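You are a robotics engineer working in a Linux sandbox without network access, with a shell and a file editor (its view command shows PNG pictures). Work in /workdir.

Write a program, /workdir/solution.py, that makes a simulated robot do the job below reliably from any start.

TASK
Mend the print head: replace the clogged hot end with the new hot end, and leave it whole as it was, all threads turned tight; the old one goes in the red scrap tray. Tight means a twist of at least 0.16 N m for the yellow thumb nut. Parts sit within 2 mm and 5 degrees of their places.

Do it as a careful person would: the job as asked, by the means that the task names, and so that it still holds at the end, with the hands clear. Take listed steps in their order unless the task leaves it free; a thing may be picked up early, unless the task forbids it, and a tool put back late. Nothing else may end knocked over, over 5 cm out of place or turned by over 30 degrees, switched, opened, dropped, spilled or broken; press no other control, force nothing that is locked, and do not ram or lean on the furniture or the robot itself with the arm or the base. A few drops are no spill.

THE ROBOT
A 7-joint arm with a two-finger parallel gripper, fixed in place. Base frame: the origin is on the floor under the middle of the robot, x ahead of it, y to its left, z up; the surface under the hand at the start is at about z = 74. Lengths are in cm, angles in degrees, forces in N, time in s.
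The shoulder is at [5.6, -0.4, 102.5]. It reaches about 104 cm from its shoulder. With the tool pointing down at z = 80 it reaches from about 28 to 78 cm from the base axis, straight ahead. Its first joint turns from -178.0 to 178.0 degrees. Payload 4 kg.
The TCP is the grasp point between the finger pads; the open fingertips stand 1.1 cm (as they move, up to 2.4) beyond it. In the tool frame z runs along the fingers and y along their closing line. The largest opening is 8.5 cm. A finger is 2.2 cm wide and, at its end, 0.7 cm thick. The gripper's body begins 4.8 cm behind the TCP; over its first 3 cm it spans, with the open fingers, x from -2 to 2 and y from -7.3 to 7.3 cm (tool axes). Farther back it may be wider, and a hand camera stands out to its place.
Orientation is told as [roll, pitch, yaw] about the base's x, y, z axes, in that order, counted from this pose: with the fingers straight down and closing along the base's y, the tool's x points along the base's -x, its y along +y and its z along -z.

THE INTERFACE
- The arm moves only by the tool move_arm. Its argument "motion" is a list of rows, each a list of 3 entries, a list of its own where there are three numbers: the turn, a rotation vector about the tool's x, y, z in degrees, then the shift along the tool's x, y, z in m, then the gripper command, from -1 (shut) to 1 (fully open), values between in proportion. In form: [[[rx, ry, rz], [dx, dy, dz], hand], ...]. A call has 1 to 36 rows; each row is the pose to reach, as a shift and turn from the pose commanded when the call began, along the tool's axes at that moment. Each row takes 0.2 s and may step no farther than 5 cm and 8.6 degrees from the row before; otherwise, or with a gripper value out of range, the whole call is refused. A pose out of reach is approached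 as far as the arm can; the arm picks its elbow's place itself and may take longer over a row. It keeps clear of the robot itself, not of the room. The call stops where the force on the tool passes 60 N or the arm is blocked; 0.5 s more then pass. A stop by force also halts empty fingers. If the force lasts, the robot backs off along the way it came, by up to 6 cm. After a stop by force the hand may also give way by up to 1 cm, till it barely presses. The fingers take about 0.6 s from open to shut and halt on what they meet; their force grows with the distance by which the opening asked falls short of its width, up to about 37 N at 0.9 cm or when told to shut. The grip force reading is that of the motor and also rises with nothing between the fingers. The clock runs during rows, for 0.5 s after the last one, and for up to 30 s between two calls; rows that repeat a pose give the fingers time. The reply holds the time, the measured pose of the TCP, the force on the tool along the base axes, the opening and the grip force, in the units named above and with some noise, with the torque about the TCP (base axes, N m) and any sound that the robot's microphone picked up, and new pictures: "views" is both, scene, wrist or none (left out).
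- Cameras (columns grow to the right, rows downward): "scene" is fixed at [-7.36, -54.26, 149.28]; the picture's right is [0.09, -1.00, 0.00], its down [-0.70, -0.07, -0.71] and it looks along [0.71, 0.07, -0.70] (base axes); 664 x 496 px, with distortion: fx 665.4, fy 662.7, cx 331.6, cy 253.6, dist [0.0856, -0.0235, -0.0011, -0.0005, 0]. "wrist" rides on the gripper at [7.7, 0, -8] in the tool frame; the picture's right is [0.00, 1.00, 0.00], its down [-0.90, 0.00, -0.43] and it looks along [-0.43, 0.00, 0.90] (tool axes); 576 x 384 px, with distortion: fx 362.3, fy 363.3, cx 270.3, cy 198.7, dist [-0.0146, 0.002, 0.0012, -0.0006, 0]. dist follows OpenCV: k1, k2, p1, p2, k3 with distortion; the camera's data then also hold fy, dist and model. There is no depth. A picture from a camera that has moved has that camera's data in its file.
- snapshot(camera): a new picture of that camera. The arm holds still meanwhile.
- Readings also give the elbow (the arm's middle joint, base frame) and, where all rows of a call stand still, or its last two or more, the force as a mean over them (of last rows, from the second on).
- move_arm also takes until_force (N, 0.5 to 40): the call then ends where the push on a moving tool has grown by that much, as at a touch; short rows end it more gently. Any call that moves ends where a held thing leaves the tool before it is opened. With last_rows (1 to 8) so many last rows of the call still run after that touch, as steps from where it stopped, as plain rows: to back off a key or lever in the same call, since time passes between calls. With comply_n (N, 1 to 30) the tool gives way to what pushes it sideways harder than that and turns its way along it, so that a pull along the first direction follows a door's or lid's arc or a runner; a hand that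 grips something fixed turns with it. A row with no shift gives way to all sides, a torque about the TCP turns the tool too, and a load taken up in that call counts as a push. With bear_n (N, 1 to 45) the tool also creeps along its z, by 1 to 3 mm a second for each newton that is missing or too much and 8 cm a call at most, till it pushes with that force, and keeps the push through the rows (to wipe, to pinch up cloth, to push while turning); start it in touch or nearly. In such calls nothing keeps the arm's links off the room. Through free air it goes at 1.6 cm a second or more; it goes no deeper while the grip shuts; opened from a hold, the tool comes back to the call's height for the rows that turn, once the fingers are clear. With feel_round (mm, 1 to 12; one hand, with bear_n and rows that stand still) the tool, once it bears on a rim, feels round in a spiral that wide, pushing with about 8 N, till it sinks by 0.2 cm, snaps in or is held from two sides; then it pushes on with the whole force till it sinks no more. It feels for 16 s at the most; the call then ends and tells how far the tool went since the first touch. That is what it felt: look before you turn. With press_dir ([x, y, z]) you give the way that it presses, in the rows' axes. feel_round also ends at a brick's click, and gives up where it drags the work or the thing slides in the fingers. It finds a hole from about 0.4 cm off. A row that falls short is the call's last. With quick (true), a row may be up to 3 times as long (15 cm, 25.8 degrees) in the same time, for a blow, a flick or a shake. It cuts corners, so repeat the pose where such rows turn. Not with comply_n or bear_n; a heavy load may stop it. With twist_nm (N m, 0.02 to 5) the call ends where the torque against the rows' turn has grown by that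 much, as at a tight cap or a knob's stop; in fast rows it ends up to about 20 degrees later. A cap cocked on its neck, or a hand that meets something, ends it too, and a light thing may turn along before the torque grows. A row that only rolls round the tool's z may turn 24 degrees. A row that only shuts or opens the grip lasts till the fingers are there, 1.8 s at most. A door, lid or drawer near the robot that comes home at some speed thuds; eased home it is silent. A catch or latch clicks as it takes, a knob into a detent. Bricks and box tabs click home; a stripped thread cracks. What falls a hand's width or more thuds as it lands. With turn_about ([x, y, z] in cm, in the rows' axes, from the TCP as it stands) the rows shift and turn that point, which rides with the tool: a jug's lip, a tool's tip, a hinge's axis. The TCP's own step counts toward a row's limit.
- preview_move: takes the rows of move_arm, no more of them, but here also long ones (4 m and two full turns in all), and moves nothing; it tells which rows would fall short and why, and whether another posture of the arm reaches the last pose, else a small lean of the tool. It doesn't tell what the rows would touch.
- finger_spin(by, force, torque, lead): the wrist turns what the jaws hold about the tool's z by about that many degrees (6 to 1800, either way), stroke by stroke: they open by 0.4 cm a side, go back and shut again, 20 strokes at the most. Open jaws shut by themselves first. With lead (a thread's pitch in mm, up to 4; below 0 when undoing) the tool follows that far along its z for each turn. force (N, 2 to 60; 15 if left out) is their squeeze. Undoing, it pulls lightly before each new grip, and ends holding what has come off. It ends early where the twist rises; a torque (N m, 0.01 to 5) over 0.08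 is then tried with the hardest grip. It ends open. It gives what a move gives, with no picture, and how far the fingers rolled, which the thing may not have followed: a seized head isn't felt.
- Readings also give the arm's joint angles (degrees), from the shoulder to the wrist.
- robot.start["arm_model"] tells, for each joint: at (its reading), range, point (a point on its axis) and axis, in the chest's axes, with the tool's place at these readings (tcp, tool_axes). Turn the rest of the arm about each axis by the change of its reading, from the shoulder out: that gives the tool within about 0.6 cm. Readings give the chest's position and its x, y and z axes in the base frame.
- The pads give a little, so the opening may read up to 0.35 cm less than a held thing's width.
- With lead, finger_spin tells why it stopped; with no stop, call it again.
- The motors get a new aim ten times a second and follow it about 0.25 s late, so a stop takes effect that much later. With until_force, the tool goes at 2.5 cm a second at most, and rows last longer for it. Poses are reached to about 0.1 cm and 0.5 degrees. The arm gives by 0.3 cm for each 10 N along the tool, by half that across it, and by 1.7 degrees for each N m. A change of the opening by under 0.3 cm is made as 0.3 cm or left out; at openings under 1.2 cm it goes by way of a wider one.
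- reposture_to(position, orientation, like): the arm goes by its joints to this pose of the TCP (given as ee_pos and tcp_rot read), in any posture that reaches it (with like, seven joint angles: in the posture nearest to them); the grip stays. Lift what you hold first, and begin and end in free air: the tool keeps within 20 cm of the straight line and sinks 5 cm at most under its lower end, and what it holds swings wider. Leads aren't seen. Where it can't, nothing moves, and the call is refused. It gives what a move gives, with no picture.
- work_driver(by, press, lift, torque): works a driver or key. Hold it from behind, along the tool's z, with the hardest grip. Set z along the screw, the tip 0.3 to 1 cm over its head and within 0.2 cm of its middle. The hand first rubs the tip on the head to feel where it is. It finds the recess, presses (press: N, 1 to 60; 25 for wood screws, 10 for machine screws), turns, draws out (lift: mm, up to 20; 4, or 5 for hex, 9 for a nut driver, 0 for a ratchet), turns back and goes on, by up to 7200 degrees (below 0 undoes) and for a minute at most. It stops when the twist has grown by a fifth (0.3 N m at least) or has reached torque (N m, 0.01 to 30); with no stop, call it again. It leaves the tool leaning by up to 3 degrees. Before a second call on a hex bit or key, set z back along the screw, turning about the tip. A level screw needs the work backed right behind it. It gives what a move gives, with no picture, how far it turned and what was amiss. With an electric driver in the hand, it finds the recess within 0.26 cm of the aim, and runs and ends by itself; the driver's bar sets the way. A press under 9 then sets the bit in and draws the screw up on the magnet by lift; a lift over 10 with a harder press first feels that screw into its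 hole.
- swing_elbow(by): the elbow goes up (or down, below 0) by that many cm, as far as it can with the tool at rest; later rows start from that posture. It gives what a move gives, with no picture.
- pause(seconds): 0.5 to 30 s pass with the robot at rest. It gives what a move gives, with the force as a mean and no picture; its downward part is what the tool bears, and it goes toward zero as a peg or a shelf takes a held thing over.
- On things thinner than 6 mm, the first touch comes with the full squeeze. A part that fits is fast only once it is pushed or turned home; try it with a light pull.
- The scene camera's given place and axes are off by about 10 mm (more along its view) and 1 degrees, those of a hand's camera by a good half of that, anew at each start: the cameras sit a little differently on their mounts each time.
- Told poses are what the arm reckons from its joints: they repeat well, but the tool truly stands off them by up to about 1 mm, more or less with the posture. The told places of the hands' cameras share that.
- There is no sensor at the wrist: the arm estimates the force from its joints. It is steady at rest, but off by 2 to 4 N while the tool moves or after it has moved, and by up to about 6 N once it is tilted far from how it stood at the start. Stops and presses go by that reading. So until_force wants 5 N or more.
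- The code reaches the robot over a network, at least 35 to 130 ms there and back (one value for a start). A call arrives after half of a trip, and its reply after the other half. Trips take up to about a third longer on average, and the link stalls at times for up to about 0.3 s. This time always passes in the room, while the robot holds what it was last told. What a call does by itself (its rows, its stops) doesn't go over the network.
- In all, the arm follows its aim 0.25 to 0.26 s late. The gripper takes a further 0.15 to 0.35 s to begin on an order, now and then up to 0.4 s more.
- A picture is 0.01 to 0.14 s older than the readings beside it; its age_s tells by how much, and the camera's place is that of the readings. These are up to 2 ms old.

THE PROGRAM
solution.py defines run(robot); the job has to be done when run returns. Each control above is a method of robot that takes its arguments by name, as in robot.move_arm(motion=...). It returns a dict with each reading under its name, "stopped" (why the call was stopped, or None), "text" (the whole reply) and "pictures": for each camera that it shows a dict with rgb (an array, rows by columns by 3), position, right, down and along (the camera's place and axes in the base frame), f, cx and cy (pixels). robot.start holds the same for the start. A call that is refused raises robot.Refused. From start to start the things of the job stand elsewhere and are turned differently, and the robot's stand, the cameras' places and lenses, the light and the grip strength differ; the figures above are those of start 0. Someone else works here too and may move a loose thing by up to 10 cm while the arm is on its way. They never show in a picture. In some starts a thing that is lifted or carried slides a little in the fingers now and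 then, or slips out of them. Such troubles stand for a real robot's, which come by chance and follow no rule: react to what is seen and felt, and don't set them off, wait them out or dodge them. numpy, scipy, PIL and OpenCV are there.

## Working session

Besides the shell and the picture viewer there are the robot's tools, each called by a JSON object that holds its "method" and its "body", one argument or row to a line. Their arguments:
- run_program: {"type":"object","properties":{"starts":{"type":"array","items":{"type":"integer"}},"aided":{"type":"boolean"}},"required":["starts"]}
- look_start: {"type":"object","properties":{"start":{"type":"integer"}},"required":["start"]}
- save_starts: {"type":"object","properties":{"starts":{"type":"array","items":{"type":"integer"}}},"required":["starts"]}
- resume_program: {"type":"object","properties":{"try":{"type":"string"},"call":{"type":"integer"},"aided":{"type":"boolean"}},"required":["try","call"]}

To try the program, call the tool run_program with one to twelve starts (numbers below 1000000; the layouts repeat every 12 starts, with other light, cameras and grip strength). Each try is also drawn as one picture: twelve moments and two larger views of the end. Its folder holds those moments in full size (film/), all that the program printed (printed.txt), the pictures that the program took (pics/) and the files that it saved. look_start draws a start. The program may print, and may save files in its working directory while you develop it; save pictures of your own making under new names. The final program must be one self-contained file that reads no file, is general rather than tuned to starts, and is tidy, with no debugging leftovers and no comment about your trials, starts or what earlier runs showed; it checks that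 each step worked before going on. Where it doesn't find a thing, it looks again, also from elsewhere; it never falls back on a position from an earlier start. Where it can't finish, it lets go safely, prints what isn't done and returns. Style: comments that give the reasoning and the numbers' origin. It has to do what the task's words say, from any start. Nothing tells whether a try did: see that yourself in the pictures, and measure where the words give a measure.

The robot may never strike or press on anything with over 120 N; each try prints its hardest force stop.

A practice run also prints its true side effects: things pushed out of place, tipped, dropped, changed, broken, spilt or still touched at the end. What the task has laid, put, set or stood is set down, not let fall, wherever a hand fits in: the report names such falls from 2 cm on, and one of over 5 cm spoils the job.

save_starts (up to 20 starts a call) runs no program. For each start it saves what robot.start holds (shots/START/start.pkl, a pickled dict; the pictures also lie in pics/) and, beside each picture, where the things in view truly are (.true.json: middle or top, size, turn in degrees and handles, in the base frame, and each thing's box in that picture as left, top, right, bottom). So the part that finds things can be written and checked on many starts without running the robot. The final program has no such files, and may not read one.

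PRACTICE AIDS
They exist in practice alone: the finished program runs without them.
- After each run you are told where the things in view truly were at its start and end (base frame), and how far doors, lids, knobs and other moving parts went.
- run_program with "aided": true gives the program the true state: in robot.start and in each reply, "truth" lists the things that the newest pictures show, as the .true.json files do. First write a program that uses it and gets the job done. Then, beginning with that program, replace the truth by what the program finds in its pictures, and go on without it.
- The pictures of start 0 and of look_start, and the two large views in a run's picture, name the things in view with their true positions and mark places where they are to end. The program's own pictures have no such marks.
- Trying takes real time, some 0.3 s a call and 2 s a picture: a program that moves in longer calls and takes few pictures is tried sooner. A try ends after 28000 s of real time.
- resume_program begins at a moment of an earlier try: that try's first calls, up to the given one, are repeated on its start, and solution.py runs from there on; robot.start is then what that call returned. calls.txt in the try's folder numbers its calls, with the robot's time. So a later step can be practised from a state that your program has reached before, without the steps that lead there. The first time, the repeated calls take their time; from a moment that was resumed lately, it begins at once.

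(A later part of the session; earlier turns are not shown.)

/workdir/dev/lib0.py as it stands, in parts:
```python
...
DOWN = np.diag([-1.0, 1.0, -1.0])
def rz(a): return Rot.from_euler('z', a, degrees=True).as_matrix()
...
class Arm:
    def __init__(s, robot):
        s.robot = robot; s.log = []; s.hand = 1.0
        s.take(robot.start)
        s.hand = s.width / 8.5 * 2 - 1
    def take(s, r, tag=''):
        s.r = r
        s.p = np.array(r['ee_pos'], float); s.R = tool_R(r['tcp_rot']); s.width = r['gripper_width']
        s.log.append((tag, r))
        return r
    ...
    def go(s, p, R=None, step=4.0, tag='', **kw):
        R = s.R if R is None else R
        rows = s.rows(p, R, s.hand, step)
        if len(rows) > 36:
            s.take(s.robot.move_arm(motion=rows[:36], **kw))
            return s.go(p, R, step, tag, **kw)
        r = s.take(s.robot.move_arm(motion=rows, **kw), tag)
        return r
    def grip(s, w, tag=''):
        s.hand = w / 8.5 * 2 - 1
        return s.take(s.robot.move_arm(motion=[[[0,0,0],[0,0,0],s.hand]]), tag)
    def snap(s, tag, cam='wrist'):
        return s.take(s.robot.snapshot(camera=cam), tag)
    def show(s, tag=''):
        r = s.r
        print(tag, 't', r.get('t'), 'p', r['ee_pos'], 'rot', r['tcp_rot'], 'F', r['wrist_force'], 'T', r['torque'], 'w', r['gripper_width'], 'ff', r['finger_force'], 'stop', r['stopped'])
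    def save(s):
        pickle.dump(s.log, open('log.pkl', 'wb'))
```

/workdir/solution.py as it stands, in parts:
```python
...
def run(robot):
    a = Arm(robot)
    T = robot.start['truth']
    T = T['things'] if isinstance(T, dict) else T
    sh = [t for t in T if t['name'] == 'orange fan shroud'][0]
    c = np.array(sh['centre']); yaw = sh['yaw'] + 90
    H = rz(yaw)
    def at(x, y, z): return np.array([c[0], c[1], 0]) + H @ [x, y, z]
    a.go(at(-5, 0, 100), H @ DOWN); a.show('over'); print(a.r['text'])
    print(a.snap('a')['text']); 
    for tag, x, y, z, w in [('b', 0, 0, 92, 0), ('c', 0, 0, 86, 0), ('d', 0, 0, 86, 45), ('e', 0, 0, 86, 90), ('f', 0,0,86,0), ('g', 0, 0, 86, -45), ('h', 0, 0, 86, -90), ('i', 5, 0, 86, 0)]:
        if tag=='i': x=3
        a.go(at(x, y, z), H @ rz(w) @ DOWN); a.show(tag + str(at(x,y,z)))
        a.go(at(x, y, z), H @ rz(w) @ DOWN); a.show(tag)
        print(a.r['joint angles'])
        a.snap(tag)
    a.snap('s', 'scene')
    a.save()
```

```bash
cd /workdir && python3 - <<'EOF'
s=open('dev/lib0.py').read()
s=s.replace("""        return s.take(s.robot.snapshot(camera=cam), tag)""","""        r = dict(s.r); r.update(s.robot.snapshot(camera=cam)); s.log.append((tag, r)); return r""")
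s=s.replace("""    def save(s):""","""    def repost(s, p, R, j7=None):
        rot = Rot.from_matrix(R @ DOWN).as_euler('xyz', degrees=True)
        az = np.degrees(np.arctan2(p[1], p[0] - 6))
        if j7 is None: j7 = (rot[2] - az + 360) % 360 - 180
        return s.take(s.robot.reposture_to(position=[float(v) for v in p], orientation=rot.tolist(), like=[float(az), 40, 0, 60, 0, 80, float(j7)]))
    def save(s):""")
open('dev/lib0.py','w').write(s)
EOF
cat dev/lib0.py > solution.py; cat >> solution.py <<'EOF'

def run(robot):
    a = Arm(robot)
    T = robot.start['truth']
    T = T['things'] if isinstance(T, dict) else T
    sh = [t for t in T if t['name'] == 'orange fan shroud'][0]
    c = np.array(sh['centre']); yaw = sh['yaw'] + 90
    H = rz(yaw)
    def at(x, y, z): return np.array([c[0], c[1], 0]) + H @ [x, y, z]
    a.repost(at(-5, 0, 100), H @ rz(30) @ DOWN); print(a.r['text'])
    print(a.snap('a')['text']); 
    for tag, x, y, z, w in [('b', 0, 0, 92, 30), ('c', 0, 0, 86, 10), ('d', 0, 0, 86, 45), ('e', 0, 0, 86, 90), ('f', 0,0,86,135), ('g', 0, 0, 86, 180), ('h', 0, 0, 86, 225), ('i', 0, 0, 86, 270), ('j', 0, 0, 92, 180)]:
        a.go(at(x, y, z), H @ rz(w) @ DOWN); a.show(tag + str(at(x,y,z)))
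        a.go(at(x, y, z), H @ rz(w) @ DOWN); a.show(tag)
        print(a.r['joint angles'])
        a.snap(tag)
        if tag=='g': a.snap('s', 'scene')
    a.save()
EOF
```

```text
(no output)
```

{"method": "run_program", "body": {
  "starts": [7],
  "aided": true
}}

```text
start 7: the program ran to its end; ended at 28 s after 30 calls; force stops 0; side effects: none; picture: runs/003_start7/film.png
truly, at the start (base frame, cm): new hot end middle [60.3, -12.8, 75.1], turned 99.0 degrees; orange fan shroud middle [69.0, -5.0, 77.5], turned -90.0 degrees; black cooling fan middle [69.0, -5.0, 79.6], turned -90.0 degrees; teal fan grille middle [69.0, -5.0, 80.5], turned -90.0 degrees; yellow thumb nut middle [67.0, -3.0, 81.6], turned -90.0 degrees; yellow thumb nut middle [71.0, -7.0, 81.6], turned -90.0 degrees; clogged hot end middle [68.7, -5.0, 77.5], turned -90.0 degrees; spare part rest middle [69.0, -28.0, 75.0], turned -90.0 degrees
truly, at the end (base frame, cm): new hot end middle [60.3, -12.8, 75.1], turned 99.0 degrees; orange fan shroud middle [69.0, -5.0, 77.5], turned -90.0 degrees; black cooling fan middle [69.0, -5.0, 79.6], turned -90.0 degrees; teal fan grille middle [69.0, -5.0, 80.5], turned -90.0 degrees; yellow thumb nut middle [67.0, -3.0, 81.6], turned -90.0 degrees; yellow thumb nut middle [71.0, -7.0, 81.6], turned -90.0 degrees; clogged hot end middle [68.7, -5.0, 77.5], turned -90.0 degrees; red scrap tray top [73.0, 24.0, 74.4], turned -87.0 degrees; leaflet middle [93.9, -14.9, 87.3], turned -88.0 degrees; spare part rest middle [69.0, -28.0, 75.0], turned -90.0 degrees; red scrap tray middle [73.0, 24.0, 75.4], turned -87.0 degrees
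 30.0] F [0.0, 0.5, -0.1] T [0.0, -0.02, 0.07] w 8.52 ff 0.1 stop None
[-3.3, 50.0, 3.3, 51.9, -2.6, 77.9, -144.1]
c[69. -5. 86.] t 5.9 p [68.96, -5.06, 86.01] rot [0.3, 0.3, 9.9] F [-0.3, 1.0, 0.2] T [-0.19, 0.07, -0.04] w 8.52 ff 0.0 stop None
c t 6.7 p [69.02, -4.93, 85.99] rot [-0.1, 0.0, 9.7] F [0.2, 0.1, 0.1] T [-0.06, 0.07, 0.02] w 8.52 ff 0.1 stop None
[-1.7, 53.0, 6.8, 57.1, -5.7, 70.1, -162.4]
d[69. -5. 86.] t 8.5 p [69.02, -5.06, 85.98] rot [-0.1, 0.0, 45.2] F [-0.1, 0.4, 1.6] T [-0.09, -0.03, -0.08] w 8.52 ff 0.0 stop None
d t 9.3 p [68.93, -5.0, 86.1] rot [-0.1, -0.1, 45.2] F [0.2, 1.5, 2.0] T [-0.2, 0.08, -0.15] w 8.52 ff 0.0 stop None
[-4.8, 52.9, -0.3, 57.2, 0.2, 69.8, -130.3]
e[69. -5. 86.] t 11.3 p [68.95, -4.97, 85.91] rot [0.1, 0.1, 90.0] F [0.2, -0.4, -0.2] T [0.13, -0.03, -0.03] w 8.52 ff 0.1 stop None
e t 12.1 p [69.06, -5.0, 85.97] rot [0.1, 0.0, 90.0] F [0.2, -0.3, -0.1] T [0.04, -0.01, -0.09] w 8.52 ff 0.1 stop None
[-9.0, 54.0, -10.7, 56.3, 9.2, 70.6, -90.5]
f[69. -5. 86.] t 14.1 p [69.06, -5.01, 86.08] rot [-0.1, -0.1, 134.9] F [-0.1, 0.4, 0.1] T [-0.05, -0.03, 0.05] w 8.52 ff 0.0 stop None
f t 14.9 p [68.97, -4.95, 85.92] rot [-0.1, -0.1, 134.7] F [0.2, -0.8, -0.1] T [0.12, 0.03, 0.0] w 8.52 ff 0.1 stop None
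[-13.1, 55.0, -21.0, 56.4, 17.9, 71.3, -50.4]
g[69. -5. 86.] t 16.8 p [69.0, -5.09, 86.08] rot [0.1, 0.0, -179.6] F [0.9, 2.1, -0.5] T [-0.26, 0.04, -0.05] w 8.52 ff 0.0 stop None
g t 17.6 p [68.99, -4.93, 85.96] rot [0.1, 0.0, 179.8] F [0.7, 2.0, -0.5] T [-0.28, 0.03, -0.08] w 8.52 ff 0.0 stop None
[-16.0, 56.5, -29.1, 56.1, 25.3, 72.8, -9.3]
h[69. -5. 86.] t 19.7 p [68.95, -4.97, 85.94] rot [-0.1, 0.0, -135.0] F [0.2, 0.6, -0.1] T [-0.07, 0.04, 0.0] w 8.52 ff 0.0 stop None
h t 20.6 p [69.03, -5.01, 86.06] rot [0.0, 0.0, -135.1] F [0.2, 0.3, 0.2] T [-0.06, 0.04, -0.02] w 8.52 ff 0.1 stop None
[-19.3, 58.6, -38.8, 55.7, 33.6, 75.1, 31.8]
i[69. -5. 86.] t 22.5 p [69.03, -5.05, 86.06] rot [0.3, 0.0, -89.8] F [0.2, -0.1, 0.1] T [0.01, -0.02, 0.09] w 8.52 ff 0.0 stop None
i t 23.5 p [69.0, -5.0, 85.92] rot [-0.2, 0.3, -89.8] F [-1.2, -0.3, 0.6] T [0.06, -0.19, 0.08] w 8.52 ff 0.1 stop None
[-22.0, 61.3, -47.8, 55.4, 41.3, 77.8, 73.7]
j[69. -5. 92.] t 26.8 p [69.03, -4.98, 92.04] rot [0.2, 0.1, 179.8] F [-0.4, -0.1, 0.6] T [-0.08, 0.0, -0.04] w 8.52 ff 0.1 stop None
j t 27.6 p [68.99, -5.02, 92.04] rot [0.3, 0.1, 179.7] F [-0.4, 1.4, 0.8] T [-0.15, 0.0, -0.09] w 8.52 ff 0.1 stop None
[-15.6, 53.5, -30.4, 50.6, 24.6, 80.8, -8.1]
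```

```bash
cd /workdir && ls runs/003_start7 runs/003_start7/pics | head -60 | tr '\n' ' '; cat runs/003_start7/calls.txt | head -5; cat > dev/sheet.py <<'EOF'
import sys,pickle,numpy as np,cv2
def load(run):
    return pickle.load(open(f'/workdir/runs/{run}/log.pkl','rb'))
def sheet(ims,out,cols=3,scale=1.0,labels=None):
    h=max(i.shape[0] for i in ims); w=max(i.shape[1] for i in ims)
    rows=(len(ims)+cols-1)//cols
    W=np.zeros((rows*h,cols*w,3),np.uint8)
    for k,i in enumerate(ims):
        i=np.ascontiguousarray(i).copy()
        if i.ndim==2: i=np.dstack([i]*3)
        if labels: cv2.putText(i,str(labels[k]),(4,16),0,0.55,(255,0,255),2)
        W[k//cols*h:k//cols*h+i.shape[0],k%cols*w:k%cols*w+i.shape[1]]=i
    if scale!=1: W=cv2.resize(W,None,fx=scale,fy=scale,interpolation=cv2.INTER_AREA if scale<1 else cv2.INTER_CUBIC)
    cv2.imwrite(out,W[...,::-1])
if __name__=='__main__':
    L=load(sys.argv[1]); tags=sys.argv[2].split(',') if len(sys.argv)>2 and sys.argv[2] else None
    ims=[];lab=[]
    for t,r in L:
        if t and (tags is None or t in tags):
            for c,p in (r.get('pictures') or {}).items(): ims.append(p['rgb']);lab.append(t)
    sheet(ims,'/tmp/a.png',cols=int(sys.argv[3]) if len(sys.argv)>3 else 3,scale=float(sys.argv[4]) if len(sys.argv)>4 else 1,labels=lab)
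EOF
python3 dev/sheet.py 003_start7 b,c,d,e,f,g,h,i,s
```

```text
runs/003_start7: calls.txt film film.png log.pkl pics printed.txt solution.py  runs/003_start7/pics: 000_scene.json 000_scene.png 000_wrist.json 000_wrist.png 002_wrist.json 002_wrist.png 005_wrist.json 005_wrist.png 009_wrist.json 009_wrist.png 012_wrist.json 012_wrist.png 016_wrist.json 016_wrist.png 019_wrist.json 019_wrist.png 023_wrist.json 023_wrist.png 024_scene.json 024_scene.png 027_wrist.json 027_wrist.png 031_wrist.json 031_wrist.png 034_wrist.json 034_wrist.png 1 2.4 s reposture_to
2 2.5 s snapshot
3 3.7 s move_arm
4 4.5 s move_arm
5 4.7 s snapshot
```

View /tmp/a.png

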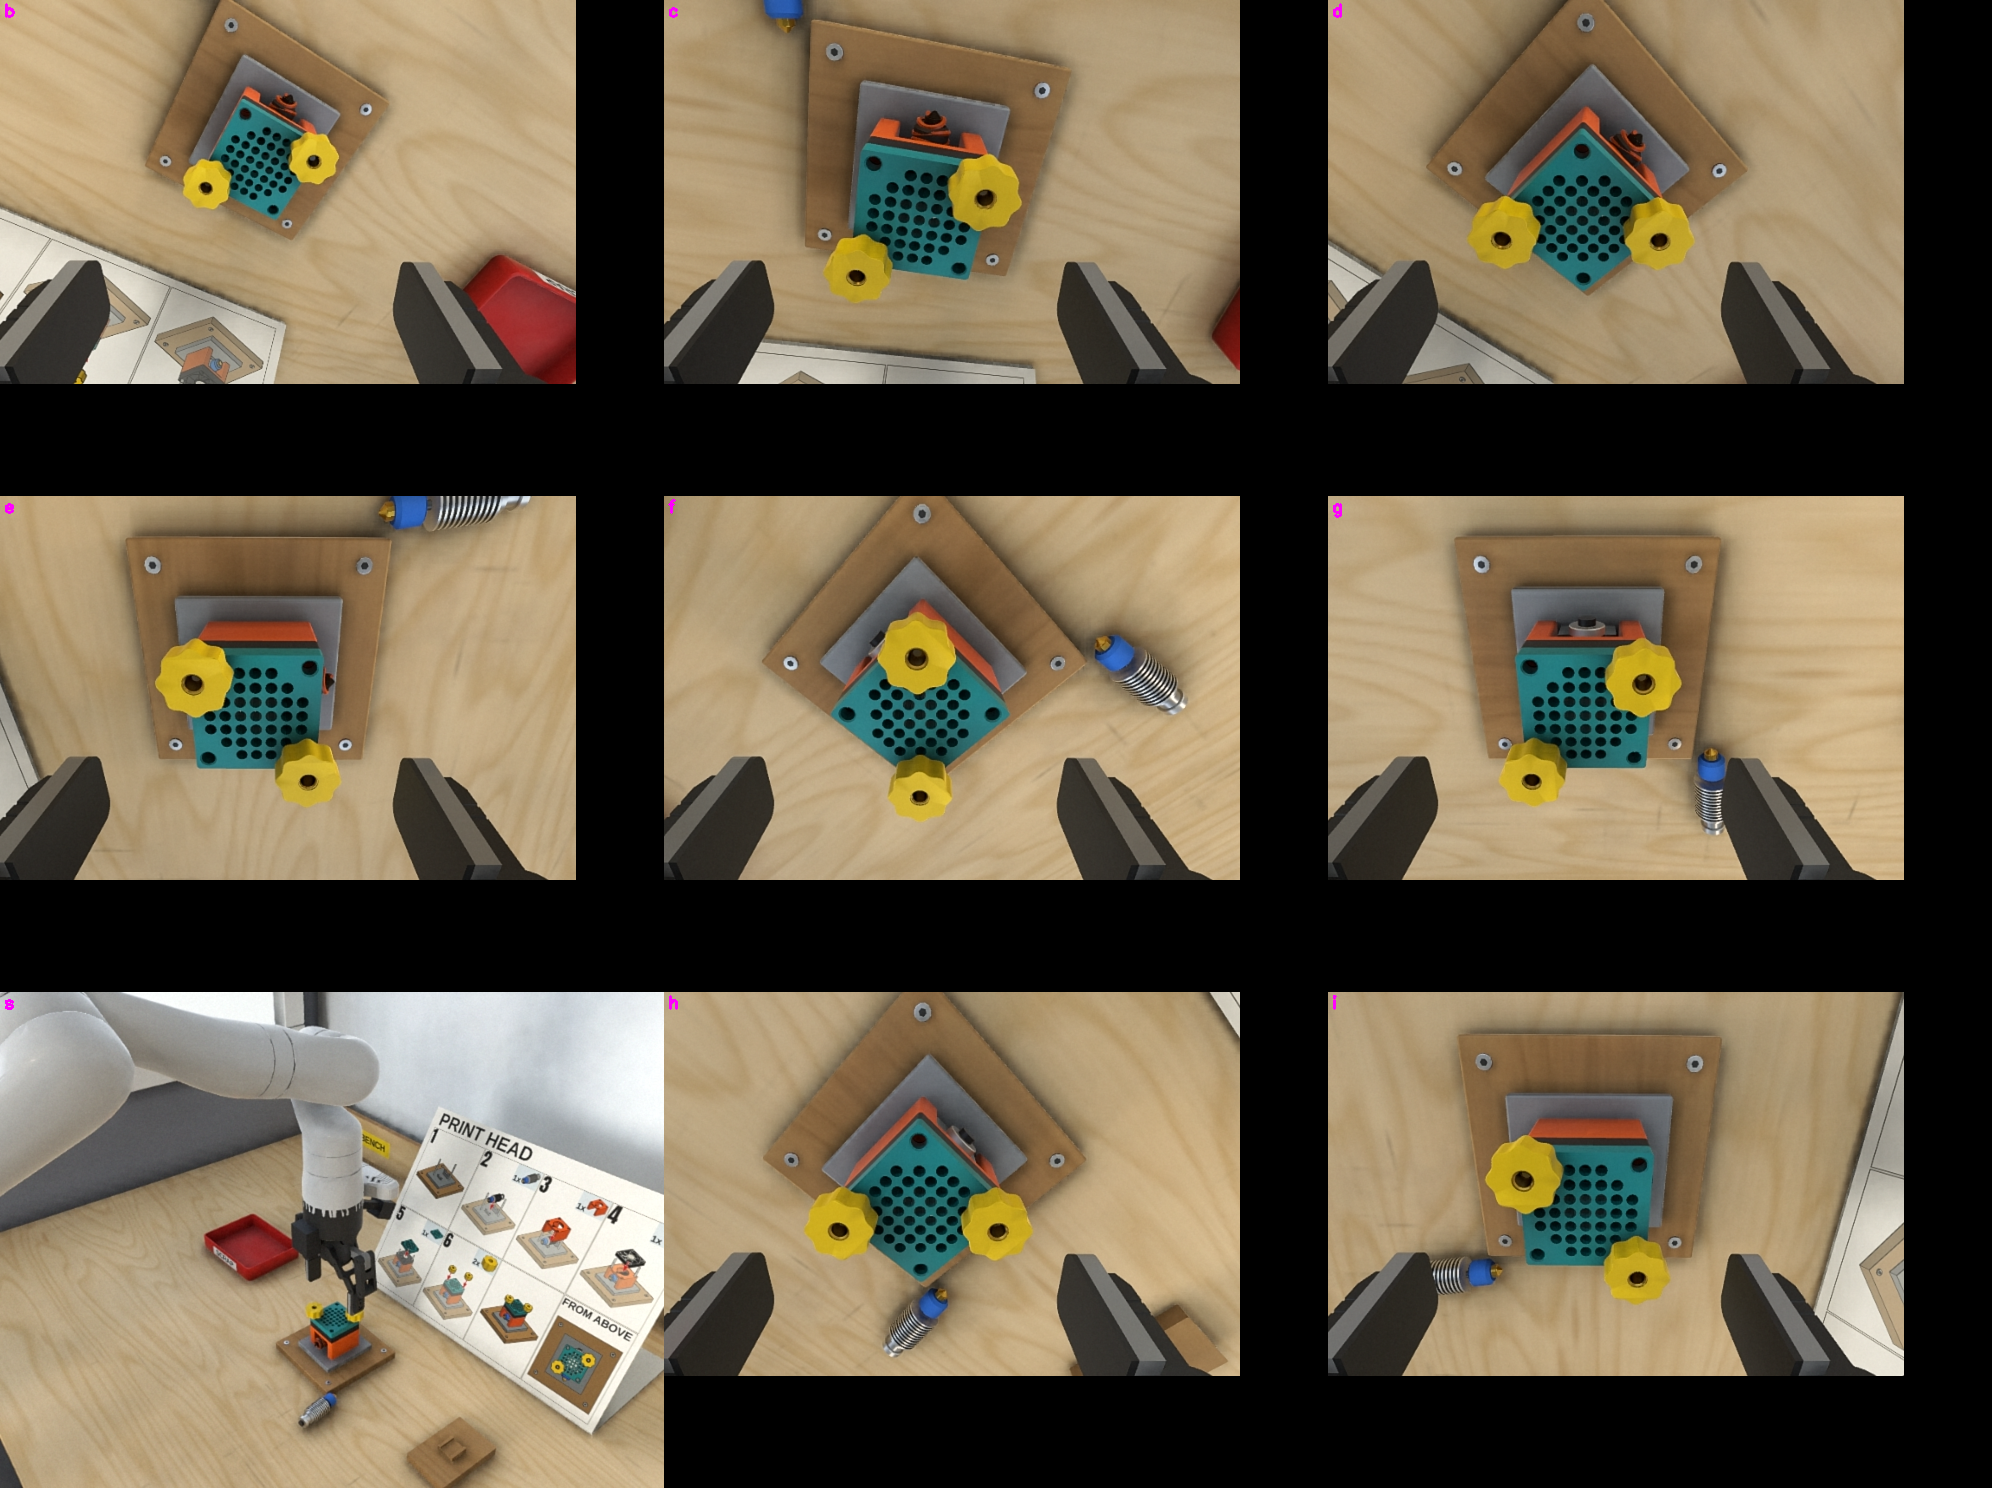

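```bash
cd /workdir && cat dev/lib0.py > solution.py; cat >> solution.py <<'EOF'

def run(robot):
    a = Arm(robot)
    T = robot.start['truth']
    T = T['things'] if isinstance(T, dict) else T
    sh = [t for t in T if t['name'] == 'orange fan shroud'][0]
    c = np.array(sh['centre']); yaw = sh['yaw'] + 90
    H = rz(yaw)
    def at(x, y, z): return np.array([c[0], c[1], 0]) + H @ [x, y, z]
    a.repost(at(-2, 2, 90), H @ rz(180) @ DOWN); 
    def mv(d, n=1):
        a.take(robot.move_arm(motion=[[[0,0,0],[v/100 for v in d],a.hand]]*n)); print(d, n, a.r['t'], a.r['ee_pos'], a.r['tcp_rot'], a.r['wrist_force'])
    print(a.r['ee_pos'])
    for k in range(3): mv([0,0,0])
    for k in range(2): a.take(robot.pause(seconds=1)); print('pause', a.r['ee_pos'], a.r['wrist_force'])
    for k in range(6): mv([0.02,0,0])
    for k in range(6): mv([-0.02,0,0])
    for k in range(3): mv([0,0.1,0],3)
    for k in range(3): mv([0,-0.1,0],3)
    for k in range(3): mv([0,0,1],3)
    for k in range(3): mv([0,0,-1],3)
    a.grip(4.0); a.show('g'); a.snap('w4')
    a.go(at(-2,2,84), H @ rz(180) @ DOWN); a.snap('n1')
    a.go(at(-2,2,82.9), H @ rz(180) @ DOWN); a.snap('n2'); a.show('n2')
    r=a.take(robot.finger_spin(by=-360, force=30, lead=-0.7)); print(r['text']); print([k for k in r])
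    print([t for t in r['truth'] if 'nut' in t['name']])
    a.snap('n3'); print([t for t in a.log[-1][1]['truth'] if 'nut' in t['name']])
    a.save()
EOF
```

```text
(no output)
```

{"method": "run_program", "body": {
  "starts": [7],
  "aided": true
}}

```text
start 7: the program crashed; ended at 8 s after 2 calls; force stops 0; side effects: none; picture: runs/004_start7/film.png
truly, at the start (base frame, cm): new hot end middle [60.3, -12.8, 75.1], turned 99.0 degrees; orange fan shroud middle [69.0, -5.0, 77.5], turned -90.0 degrees; black cooling fan middle [69.0, -5.0, 79.6], turned -90.0 degrees; teal fan grille middle [69.0, -5.0, 80.5], turned -90.0 degrees; yellow thumb nut middle [67.0, -3.0, 81.6], turned -90.0 degrees; yellow thumb nut middle [71.0, -7.0, 81.6], turned -90.0 degrees; clogged hot end middle [68.7, -5.0, 77.5], turned -90.0 degrees; spare part rest middle [69.0, -28.0, 75.0], turned -90.0 degrees
truly, at the end (base frame, cm): new hot end middle [60.3, -12.8, 75.1], turned 99.0 degrees; orange fan shroud middle [69.0, -5.0, 77.5], turned -90.0 degrees; black cooling fan middle [69.0, -5.0, 79.6], turned -90.0 degrees; teal fan grille middle [69.0, -5.0, 80.5], turned -90.0 degrees; yellow thumb nut middle [67.0, -3.0, 81.6], turned -90.0 degrees; yellow thumb nut middle [71.0, -7.0, 81.6], turned -90.0 degrees; clogged hot end middle [68.7, -5.0, 77.5], turned -90.0 degrees; red scrap tray top [73.0, 24.0, 74.4], turned -87.0 degrees; spare part rest middle [69.0, -28.0, 75.0], turned -90.0 degrees; leaflet middle [93.9, -14.9, 87.3], turned -88.0 degrees; red scrap tray middle [73.0, 24.0, 75.4], turned -87.0 degrees
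[66.99, -2.98, 90.01]
Traceback (most recent call last):
  File "solution.py", line 60, in run
    for k in range(3): mv([0,0,0])
                       ~~^^^^^^^^^
  File "solution.py", line 58, in mv
    a.take(robot.move_arm(motion=[[[0,0,0],[v/100 for v in d],a.hand]]*n)); print(d, n, a.r['t'], a.r['ee_pos'], a.r['tcp_rot'], a.r['wrist_force'])
           ~~~~~~~~~~~~~~^^^^^^^^^^^^^^^^^^^^^^^^^^^^^^^^^^^^^^^^^^^^^^^^
Refused: 1.004705882352941 is not a number from -1 to 1
```

```bash
cd /workdir && sed -i 's|        s.hand = s.width / 8.5 \* 2 - 1|        s.hand = min(1.0, s.width / 8.5 * 2 - 1)|' dev/lib0.py solution.py
```

```text
(no output)
```

{"method": "run_program", "body": {
  "starts": [7],
  "aided": true
}}

```text
start 7: the program ran to its end; ended at 78 s after 38 calls; force stops 0; side effects: none; picture: runs/005_start7/film.png
truly, at the start (base frame, cm): new hot end middle [60.3, -12.8, 75.1], turned 99.0 degrees; orange fan shroud middle [69.0, -5.0, 77.5], turned -90.0 degrees; black cooling fan middle [69.0, -5.0, 79.6], turned -90.0 degrees; teal fan grille middle [69.0, -5.0, 80.5], turned -90.0 degrees; yellow thumb nut middle [67.0, -3.0, 81.6], turned -90.0 degrees; yellow thumb nut middle [71.0, -7.0, 81.6], turned -90.0 degrees; clogged hot end middle [68.7, -5.0, 77.5], turned -90.0 degrees; spare part rest middle [69.0, -28.0, 75.0], turned -90.0 degrees
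truly, at the end (base frame, cm): new hot end middle [60.3, -12.8, 75.1], turned 99.0 degrees; orange fan shroud middle [69.0, -5.0, 77.5], turned -90.0 degrees; black cooling fan middle [69.0, -5.0, 79.6], turned -90.0 degrees; teal fan grille middle [69.0, -5.0, 80.5], turned -90.0 degrees; yellow thumb nut middle [67.0, -3.0, 81.7], turned -93.0 degrees; yellow thumb nut middle [71.0, -7.0, 81.6], turned -90.0 degrees; clogged hot end middle [68.7, -5.0, 77.5], turned -90.0 degrees; red scrap tray top [73.0, 24.0, 74.4], turned -87.0 degrees; spare part rest middle [69.0, -28.0, 75.0], turned -90.0 degrees; leaflet middle [93.9, -14.9, 87.3], turned -88.0 degrees; red scrap tray middle [73.0, 24.0, 75.4], turned -87.0 degrees
0] 1 22.8 [67.01, -2.98, 89.99] [0.0, 0.1, -180.0] [1.5, 0.8, -0.2]
[-0.02, 0, 0] 1 23.6 [67.02, -2.98, 90.0] [0.0, 0.1, -180.0] [1.5, 0.8, -0.3]
[0, 0.1, 0] 3 24.8 [66.98, -3.09, 90.0] [0.0, 0.1, -180.0] [1.5, 1.4, -0.4]
[0, 0.1, 0] 3 26.0 [66.99, -3.21, 89.98] [0.0, 0.1, -180.0] [1.2, 0.7, 0.1]
[0, 0.1, 0] 3 27.2 [67.0, -3.37, 90.0] [0.0, 0.1, -180.0] [0.8, 0.9, -0.2]
[0, -0.1, 0] 3 28.5 [66.97, -3.21, 89.99] [0.0, 0.1, -180.0] [0.3, 0.6, 0.4]
[0, -0.1, 0] 3 29.7 [66.98, -3.07, 90.02] [0.0, 0.1, -180.0] [-0.4, 0.8, -0.4]
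[0, -0.1, 0] 3 30.9 [67.03, -2.99, 90.01] [0.0, 0.1, -180.0] [-0.3, 0.0, -0.5]
[0, 0, 1] 3 32.1 [66.96, -3.0, 88.96] [0.0, 0.1, -180.0] [-0.9, 1.2, -0.1]
[0, 0, 1] 3 33.3 [67.01, -3.01, 88.04] [0.0, 0.1, -180.0] [0.6, 1.0, 0.6]
[0, 0, 1] 3 34.6 [67.03, -3.0, 87.02] [0.0, 0.1, -180.0] [-0.7, 1.3, 0.0]
[0, 0, -1] 3 35.8 [66.96, -3.01, 87.98] [0.0, 0.1, -180.0] [0.9, 0.8, -1.8]
[0, 0, -1] 3 37.0 [67.03, -3.0, 89.0] [0.0, 0.1, -180.0] [0.7, 1.0, -0.5]
[0, 0, -1] 3 38.2 [67.02, -2.99, 90.04] [0.0, 0.1, -180.0] [-0.4, -0.9, -0.1]
g t 39.6 p [67.01, -2.98, 90.03] rot [0.0, 0.1, -180.0] F [-0.4, -0.8, 0.0] T [0.1, -0.12, 0.02] w 4.03 ff 0.0 stop None
n2 t 42.0 p [66.94, -3.04, 83.18] rot [0.2, -0.1, 179.9] F [-1.7, 0.4, 5.7] T [-0.18, -0.07, -0.04] w 4.08 ff 0.1 stop None
t: 77.8
ee_pos: [67.01, -3.0, 83.38]
tcp_rot: [0.2, 0.4, -0.4]
wrist_force: [-1.0, 0.6, -1.2]
mean force: [-0.99, 0.65, -1.2]
torque: [-0.1, -0.14, 0.05]
gripper_width: 3.6
finger_force: 0.0
joint angles: [-18.6, 57.3, -36.3, 63.5, 32.0, 68.9, 163.6]
elbow: [39.2, -11.81, 125.49]
chest position: [-0.01, 0.02, 102.47]
chest axes: [[1.0, 0.0, 0.0], [0.0, 1.0, 0.0], [0.0, 0.0, 1.0]]
fingers rolled: -360.0
strokes: 4
['stopped', 'text', 't', 'ee_pos', 'tcp_rot', 'wrist_force', 'mean force', 'torque', 'gripper_width', 'finger_force', 'joint angles', 'elbow', 'chest position', 'chest axes', 'fingers rolled', 'strokes', 'truth', 'pictures']
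[{'name': 'yellow thumb nut', 'centre': [67.0, -3.0, 81.7], 'size': [2.4, 2.4, 1.5], 'yaw': -93.0, 'tilt': 0, 'foot_top_z': [81.0, 82.5]}, {'name': 'yellow thumb nut', 'centre': [71.0, -7.0, 81.6], 'size': [2.4, 2.4, 1.5], 'yaw': -90.0, 'tilt': 0, 'foot_top_z': [80.9, 82.4]}]
[{'name': 'yellow thumb nut', 'centre': [67.0, -3.0, 81.7], 'size': [2.4, 2.4, 1.5], 'yaw': -93.0, 'tilt': 0, 'foot_top_z': [81.0, 82.5]}, {'name': 'yellow thumb nut', 'centre': [71.0, -7.0, 81.6], 'size': [2.4, 2.4, 1.5], 'yaw': -90.0, 'tilt': 0, 'foot_top_z': [80.9, 82.4]}]
```

```bash
cd /workdir && head -19 runs/005_start7/printed.txt; python3 dev/sheet.py 005_start7 w4,n1,n2,n3 2
```

```text
[66.99, -2.98, 90.01]
[0, 0, 0] 1 8.9 [66.99, -2.99, 90.02] [0.0, 0.1, -180.0] [0.2, -0.4, 0.2]
[0, 0, 0] 1 9.7 [66.99, -3.0, 90.02] [0.0, 0.1, -180.0] [0.3, -0.4, 0.1]
[0, 0, 0] 1 10.5 [66.98, -2.99, 90.02] [0.0, 0.1, -180.0] [0.3, -0.4, 0.2]
pause [66.99, -2.99, 90.02] [0.3, -0.4, 0.2]
pause [66.98, -2.99, 90.02] [0.3, -0.4, 0.2]
[0.02, 0, 0] 1 14.6 [66.98, -2.99, 90.02] [0.0, 0.1, -180.0] [0.2, -0.4, 0.2]
[0.02, 0, 0] 1 15.4 [66.98, -2.99, 90.02] [0.0, 0.1, -180.0] [0.3, -0.4, 0.2]
[0.02, 0, 0] 1 16.2 [66.99, -2.99, 90.02] [0.0, 0.1, -180.0] [0.4, -0.5, 0.2]
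[0.02, 0, 0] 1 17.0 [67.13, -2.99, 90.02] [0.0, 0.1, -180.0] [1.9, 1.4, -0.1]
[0.02, 0, 0] 1 17.8 [67.12, -2.99, 90.02] [0.0, 0.1, -180.0] [1.8, 1.4, 0.0]
[0.02, 0, 0] 1 18.6 [67.13, -2.99, 90.02] [0.0, 0.1, -180.0] [1.8, 1.4, -0.1]
[-0.02, 0, 0] 1 19.4 [67.12, -2.99, 90.02] [0.0, 0.1, -180.0] [1.9, 1.4, -0.1]
[-0.02, 0, 0] 1 20.3 [67.12, -2.99, 90.02] [0.0, 0.1, -180.0] [1.9, 1.5, -0.1]
[-0.02, 0, 0] 1 21.1 [67.12, -3.0, 90.02] [0.0, 0.1, -180.0] [1.9, 1.5, -0.2]
[-0.02, 0, 0] 1 21.9 [67.01, -2.99, 90.03] [0.0, 0.1, -180.0] [1.7, 1.2, -0.1]
[-0.02, 0, 0] 1 22.8 [67.01, -2.98, 89.99] [0.0, 0.1, -180.0] [1.5, 0.8, -0.2]
[-0.02, 0, 0] 1 23.6 [67.02, -2.98, 90.0] [0.0, 0.1, -180.0] [1.5, 0.8, -0.3]
[0, 0.1, 0] 3 24.8 [66.98, -3.09, 90.0] [0.0, 0.1, -180.0] [1.5, 1.4, -0.4]
```

View /tmp/a.png

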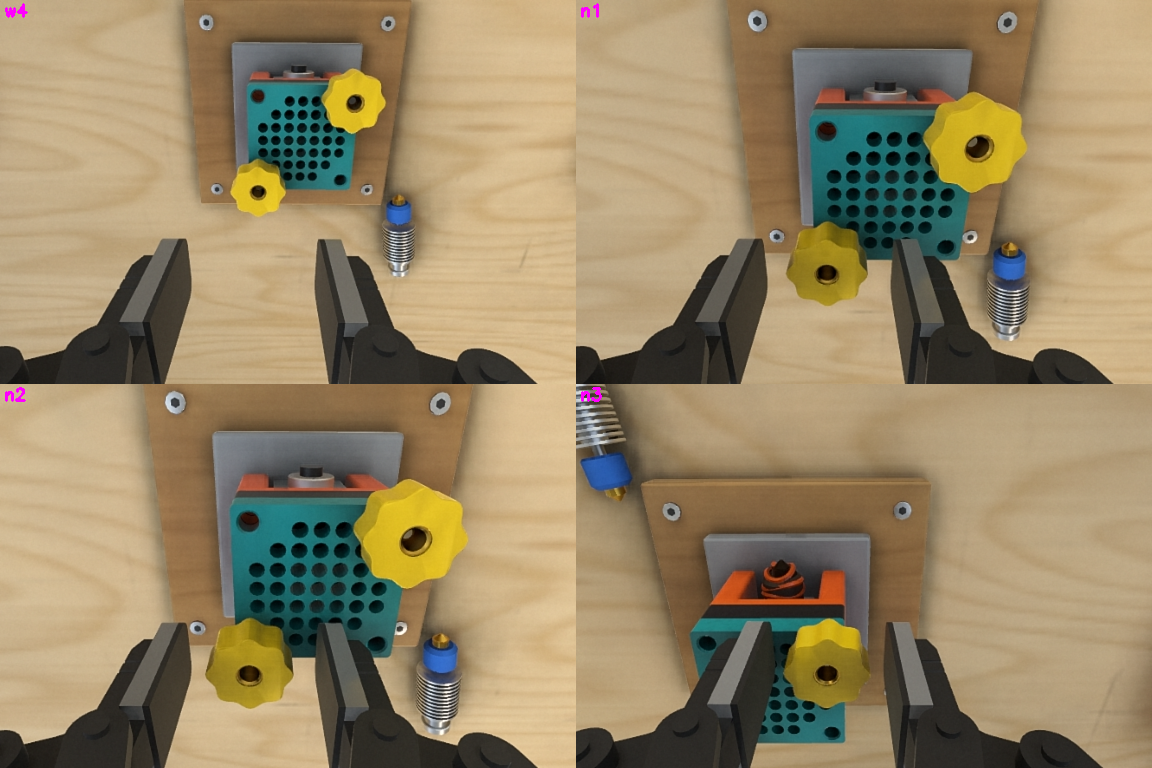

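```bash
cd /workdir && cat dev/lib0.py > solution.py; cat >> solution.py <<'EOF'

def run(robot):
    import time
    a = Arm(robot)
    print(robot.start.keys())
    for k in range(4):
        t0=time.time()
        r=a.take(robot.finger_spin(by=-1800, force=30, lead=-0.8)); print(time.time()-t0, r['text'].replace('\n','; '), r['stopped'])
        print([t for t in r['truth'] if 'nut' in t['name']])
        a.snap('n%d'%k)
        if r['gripper_width']<2.6: break
    a.hand=-1
    a.go(a.p+[0,0,1.5]); a.show('up'); a.snap('up')
    a.go(a.p+[0,0,1.5]); a.show('up'); a.snap('up')
    a.save()
EOF
python3 - <<'EOF'
s=open('/workdir/solution.py').read()
s=s.replace("        s.take(robot.start)\n","        s.take(robot.start if 'ee_pos' in robot.start else robot.pause(seconds=0.5))\n")
open('/workdir/solution.py','w').write(s)
s=open('/workdir/dev/lib0.py').read()
s=s.replace("        s.take(robot.start)\n","        s.take(robot.start if 'ee_pos' in robot.start else robot.pause(seconds=0.5))\n")
open('/workdir/dev/lib0.py','w').write(s)
EOF
tail -2 runs/005_start7/calls.txt
```

```text
37 77.8 s finger_spin
38 78.0 s snapshot
```

{"method": "resume_program", "body": {
  "try": "runs/005_start7",
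  "call": 37,
  "aided": true
}}

```text
start 7: the program ran to its end; ended at 269 s after 10 calls; force stops 0; side effects: hr nut0 is still touched; picture: runs/006_start7/film.png
truly, at the start (base frame, cm): new hot end middle [60.3, -12.8, 75.1], turned 99.0 degrees; orange fan shroud middle [69.0, -5.0, 77.5], turned -90.0 degrees; black cooling fan middle [69.0, -5.0, 79.6], turned -90.0 degrees; teal fan grille middle [69.0, -5.0, 80.5], turned -90.0 degrees; yellow thumb nut middle [67.0, -3.0, 81.6], turned -90.0 degrees; yellow thumb nut middle [71.0, -7.0, 81.6], turned -90.0 degrees; clogged hot end middle [68.7, -5.0, 77.5], turned -90.0 degrees; spare part rest middle [69.0, -28.0, 75.0], turned -90.0 degrees
truly, at the end (base frame, cm): new hot end middle [60.3, -12.8, 75.1], turned 99.0 degrees; orange fan shroud middle [69.0, -5.0, 77.5], turned -90.0 degrees; black cooling fan middle [69.0, -5.0, 79.6], turned -90.0 degrees; teal fan grille middle [69.0, -5.0, 80.5], turned -90.0 degrees; yellow thumb nut middle [67.0, -3.0, 85.7], turned 85.0 degrees; yellow thumb nut middle [71.0, -7.0, 81.6], turned -90.0 degrees; clogged hot end middle [68.7, -5.0, 77.5], turned -90.0 degrees; red scrap tray top [73.0, 24.0, 74.4], turned -87.0 degrees; spare part rest middle [69.0, -28.0, 75.0], turned -90.0 degrees; leaflet middle [93.9, -14.9, 87.3], turned -88.0 degrees; red scrap tray middle [73.0, 24.0, 75.4], turned -87.0 degrees
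575683594 t: 147.2; ee_pos: [67.08, -2.98, 83.58]; tcp_rot: [-0.5, 0.5, -0.8]; wrist_force: [0.3, 1.0, -0.3]; mean force: [0.27, 1.04, -0.55]; torque: [-0.14, 0.1, 0.03]; gripper_width: 3.6; finger_force: 0.1; joint angles: [-18.4, 57.5, -37.2, 63.1, 33.4, 69.7, 162.3]; elbow: [39.3, -11.8, 125.42]; chest position: [-0.01, 0.02, 102.47]; chest axes: [[1.0, 0.0, 0.0], [0.0, 1.0, 0.0], [0.0, 0.0, 1.0]]; fingers rolled: -720.0; strokes: 5 None
[{'name': 'yellow thumb nut', 'centre': [67.0, -3.0, 81.9], 'size': [2.4, 2.4, 1.5], 'yaw': -94.0, 'tilt': 0, 'foot_top_z': [81.1, 82.6]}, {'name': 'yellow thumb nut', 'centre': [71.0, -7.0, 81.6], 'size': [2.4, 2.4, 1.5], 'yaw': -90.0, 'tilt': 0, 'foot_top_z': [80.9, 82.4]}]
51.982733488082886 t: 216.2; ee_pos: [67.03, -2.98, 83.87]; tcp_rot: [-0.4, -0.2, -0.6]; wrist_force: [0.4, 1.0, 0.8]; mean force: [0.43, 0.71, 0.84]; torque: [-0.18, 0.14, -0.12]; gripper_width: 3.6; finger_force: 0.1; joint angles: [-19.0, 56.9, -37.8, 64.2, 33.8, 68.9, 162.1]; elbow: [38.9, -12.01, 125.8]; chest position: [-0.01, 0.02, 102.47]; chest axes: [[1.0, 0.0, 0.0], [0.0, 1.0, 0.0], [0.0, 0.0, 1.0]]; fingers rolled: -720.0; strokes: 5 None
[{'name': 'yellow thumb nut', 'centre': [67.0, -3.0, 82.0], 'size': [2.4, 2.4, 1.5], 'yaw': -94.0, 'tilt': 0, 'foot_top_z': [81.3, 82.8]}, {'name': 'yellow thumb nut', 'centre': [71.0, -7.0, 81.6], 'size': [2.4, 2.4, 1.5], 'yaw': -90.0, 'tilt': 0, 'foot_top_z': [80.9, 82.4]}]
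34.973695516586304 t: 267.3; ee_pos: [67.02, -3.01, 84.63]; tcp_rot: [0.0, -0.4, -1.0]; wrist_force: [-0.7, 0.6, 0.6]; torque: [-0.13, -0.07, -0.06]; gripper_width: 2.45; finger_force: 41.9; joint angles: [-19.5, 56.5, -38.5, 64.0, 33.7, 69.4, 161.9]; elbow: [38.61, -12.29, 126.12]; chest position: [-0.01, 0.02, 102.47]; chest axes: [[1.0, 0.0, 0.0], [0.0, 1.0, 0.0], [0.0, 0.0, 1.0]]; fingers rolled: -540.0; strokes: 4; stopped: it has come off its thread and is still held it has come off its thread and is still held
[{'name': 'yellow thumb nut', 'centre': [67.0, -3.0, 82.7], 'size': [2.4, 2.4, 1.5], 'yaw': 85.0, 'tilt': 1, 'foot_top_z': [81.9, 83.5]}, {'name': 'yellow thumb nut', 'centre': [71.0, -7.0, 81.6], 'size': [2.4, 2.4, 1.5], 'yaw': -90.0, 'tilt': 0, 'foot_top_z': [80.9, 82.4]}]
up t 268.3 p [67.05, -3.04, 86.1] rot [0.0, -0.4, -1.0] F [0.8, 0.3, -1.0] T [-0.12, 0.15, 0.03] w 2.45 ff 41.7 stop None
up t 269.2 p [66.99, -3.0, 87.55] rot [0.1, -0.4, -1.0] F [-0.5, 1.5, -0.1] T [-0.33, -0.16, -0.02] w 2.45 ff 41.3 stop None
```

```bash
cd /workdir; cat runs/006_start7/calls.txt | tail -12; python3 dev/sheet.py 006_start7 n2,up 3
```

```text
36 42.2 s snapshot
37 77.8 s finger_spin
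38 147.2 s finger_spin
39 147.4 s snapshot
40 216.2 s finger_spin
41 216.4 s snapshot
42 267.3 s finger_spin
43 267.4 s snapshot
44 268.3 s move_arm
45 268.4 s snapshot
46 269.2 s move_arm
47 269.4 s snapshot
```

View /tmp/a.png

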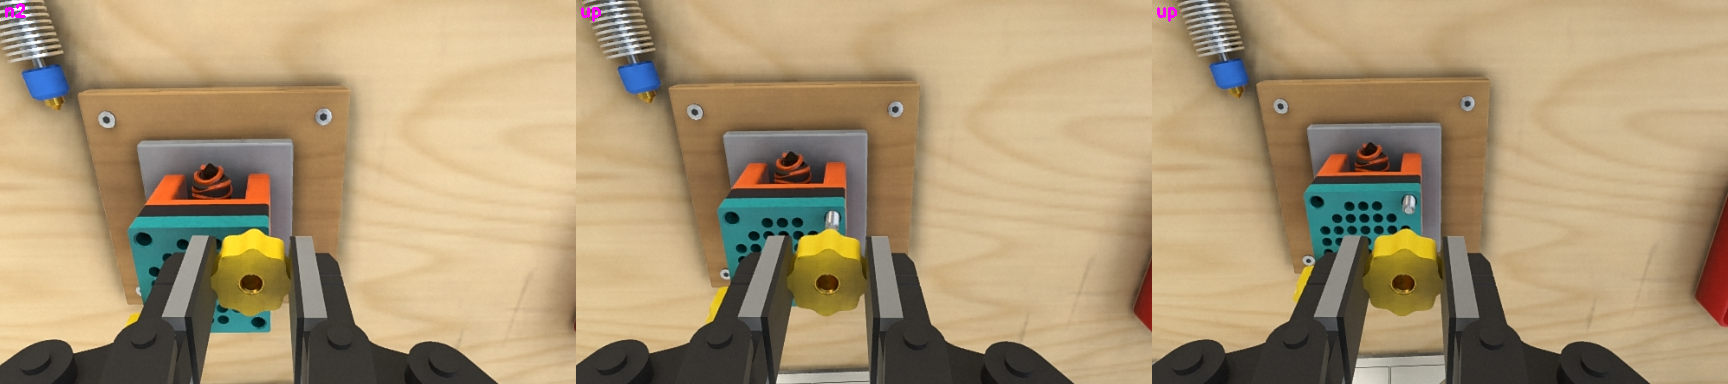

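```bash
cd /workdir
cat dev/lib0.py > solution.py; cat >> solution.py <<'EOF'

def run(robot):
    import time
    a = Arm(robot); a.hand=-1
    c=np.array([69,-5.]); H=rz(0)
    def at(x, y, z): return np.array([c[0], c[1], 0]) + H @ [x, y, z]
    def nuts(): print([(t['centre'],t['yaw'],t['tilt']) for t in a.r['truth'] if 'nut' in t['name']])
    a.go(at(-14,10,87), rz(-90)@DOWN); a.go(at(-14,10,77)); 
    a.go(at(-14,10,75.5), until_force=6); a.show('touch'); a.grip(4); a.go(at(-14,10,86)); a.snap('nut on table'); nuts()
    a.go(at(2,-2,86), rz(180)@DOWN); a.go(at(2,-2,86), rz(40)@DOWN); print(a.r['text'])
    a.grip(3.6); a.go(at(2,-2,83.4)); a.show('at')
    g=lambda w: w/8.5*2-1
    for k in range(10):
        t0=time.time()
        a.grip(1.9); a.show('grip')
        n=13; ang=-300
        rows=[[[0,0,ang*i/n],[0,0,-0.0007*300/360*i/n],a.hand] for i in range(1,n+1)]
        a.take(robot.move_arm(motion=rows)); a.show('turn'); print(a.r['joint angles']); a.snap('x') if k==0 else 0
        a.take(robot.move_arm(motion=[[[0,0,0],[0,0,-0.002],a.hand]]*2)); a.show('pull')
        if a.r['wrist_force'][2]>-2.5 and k>5: break
        a.take(robot.move_arm(motion=[[[0,0,0],[0,0,0.002],a.hand]]))
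        a.grip(3.6)
        rows=[[[0,0,-ang*i/n],[0,0,0],a.hand] for i in range(1,n+1)]
        a.take(robot.move_arm(motion=rows)); a.show('back'); print(time.time()-t0)
    a.go(a.p+[0,0,3]); a.show('up'); a.snap('up'); nuts()
    a.save()
EOF
```

```text
(no output)
```

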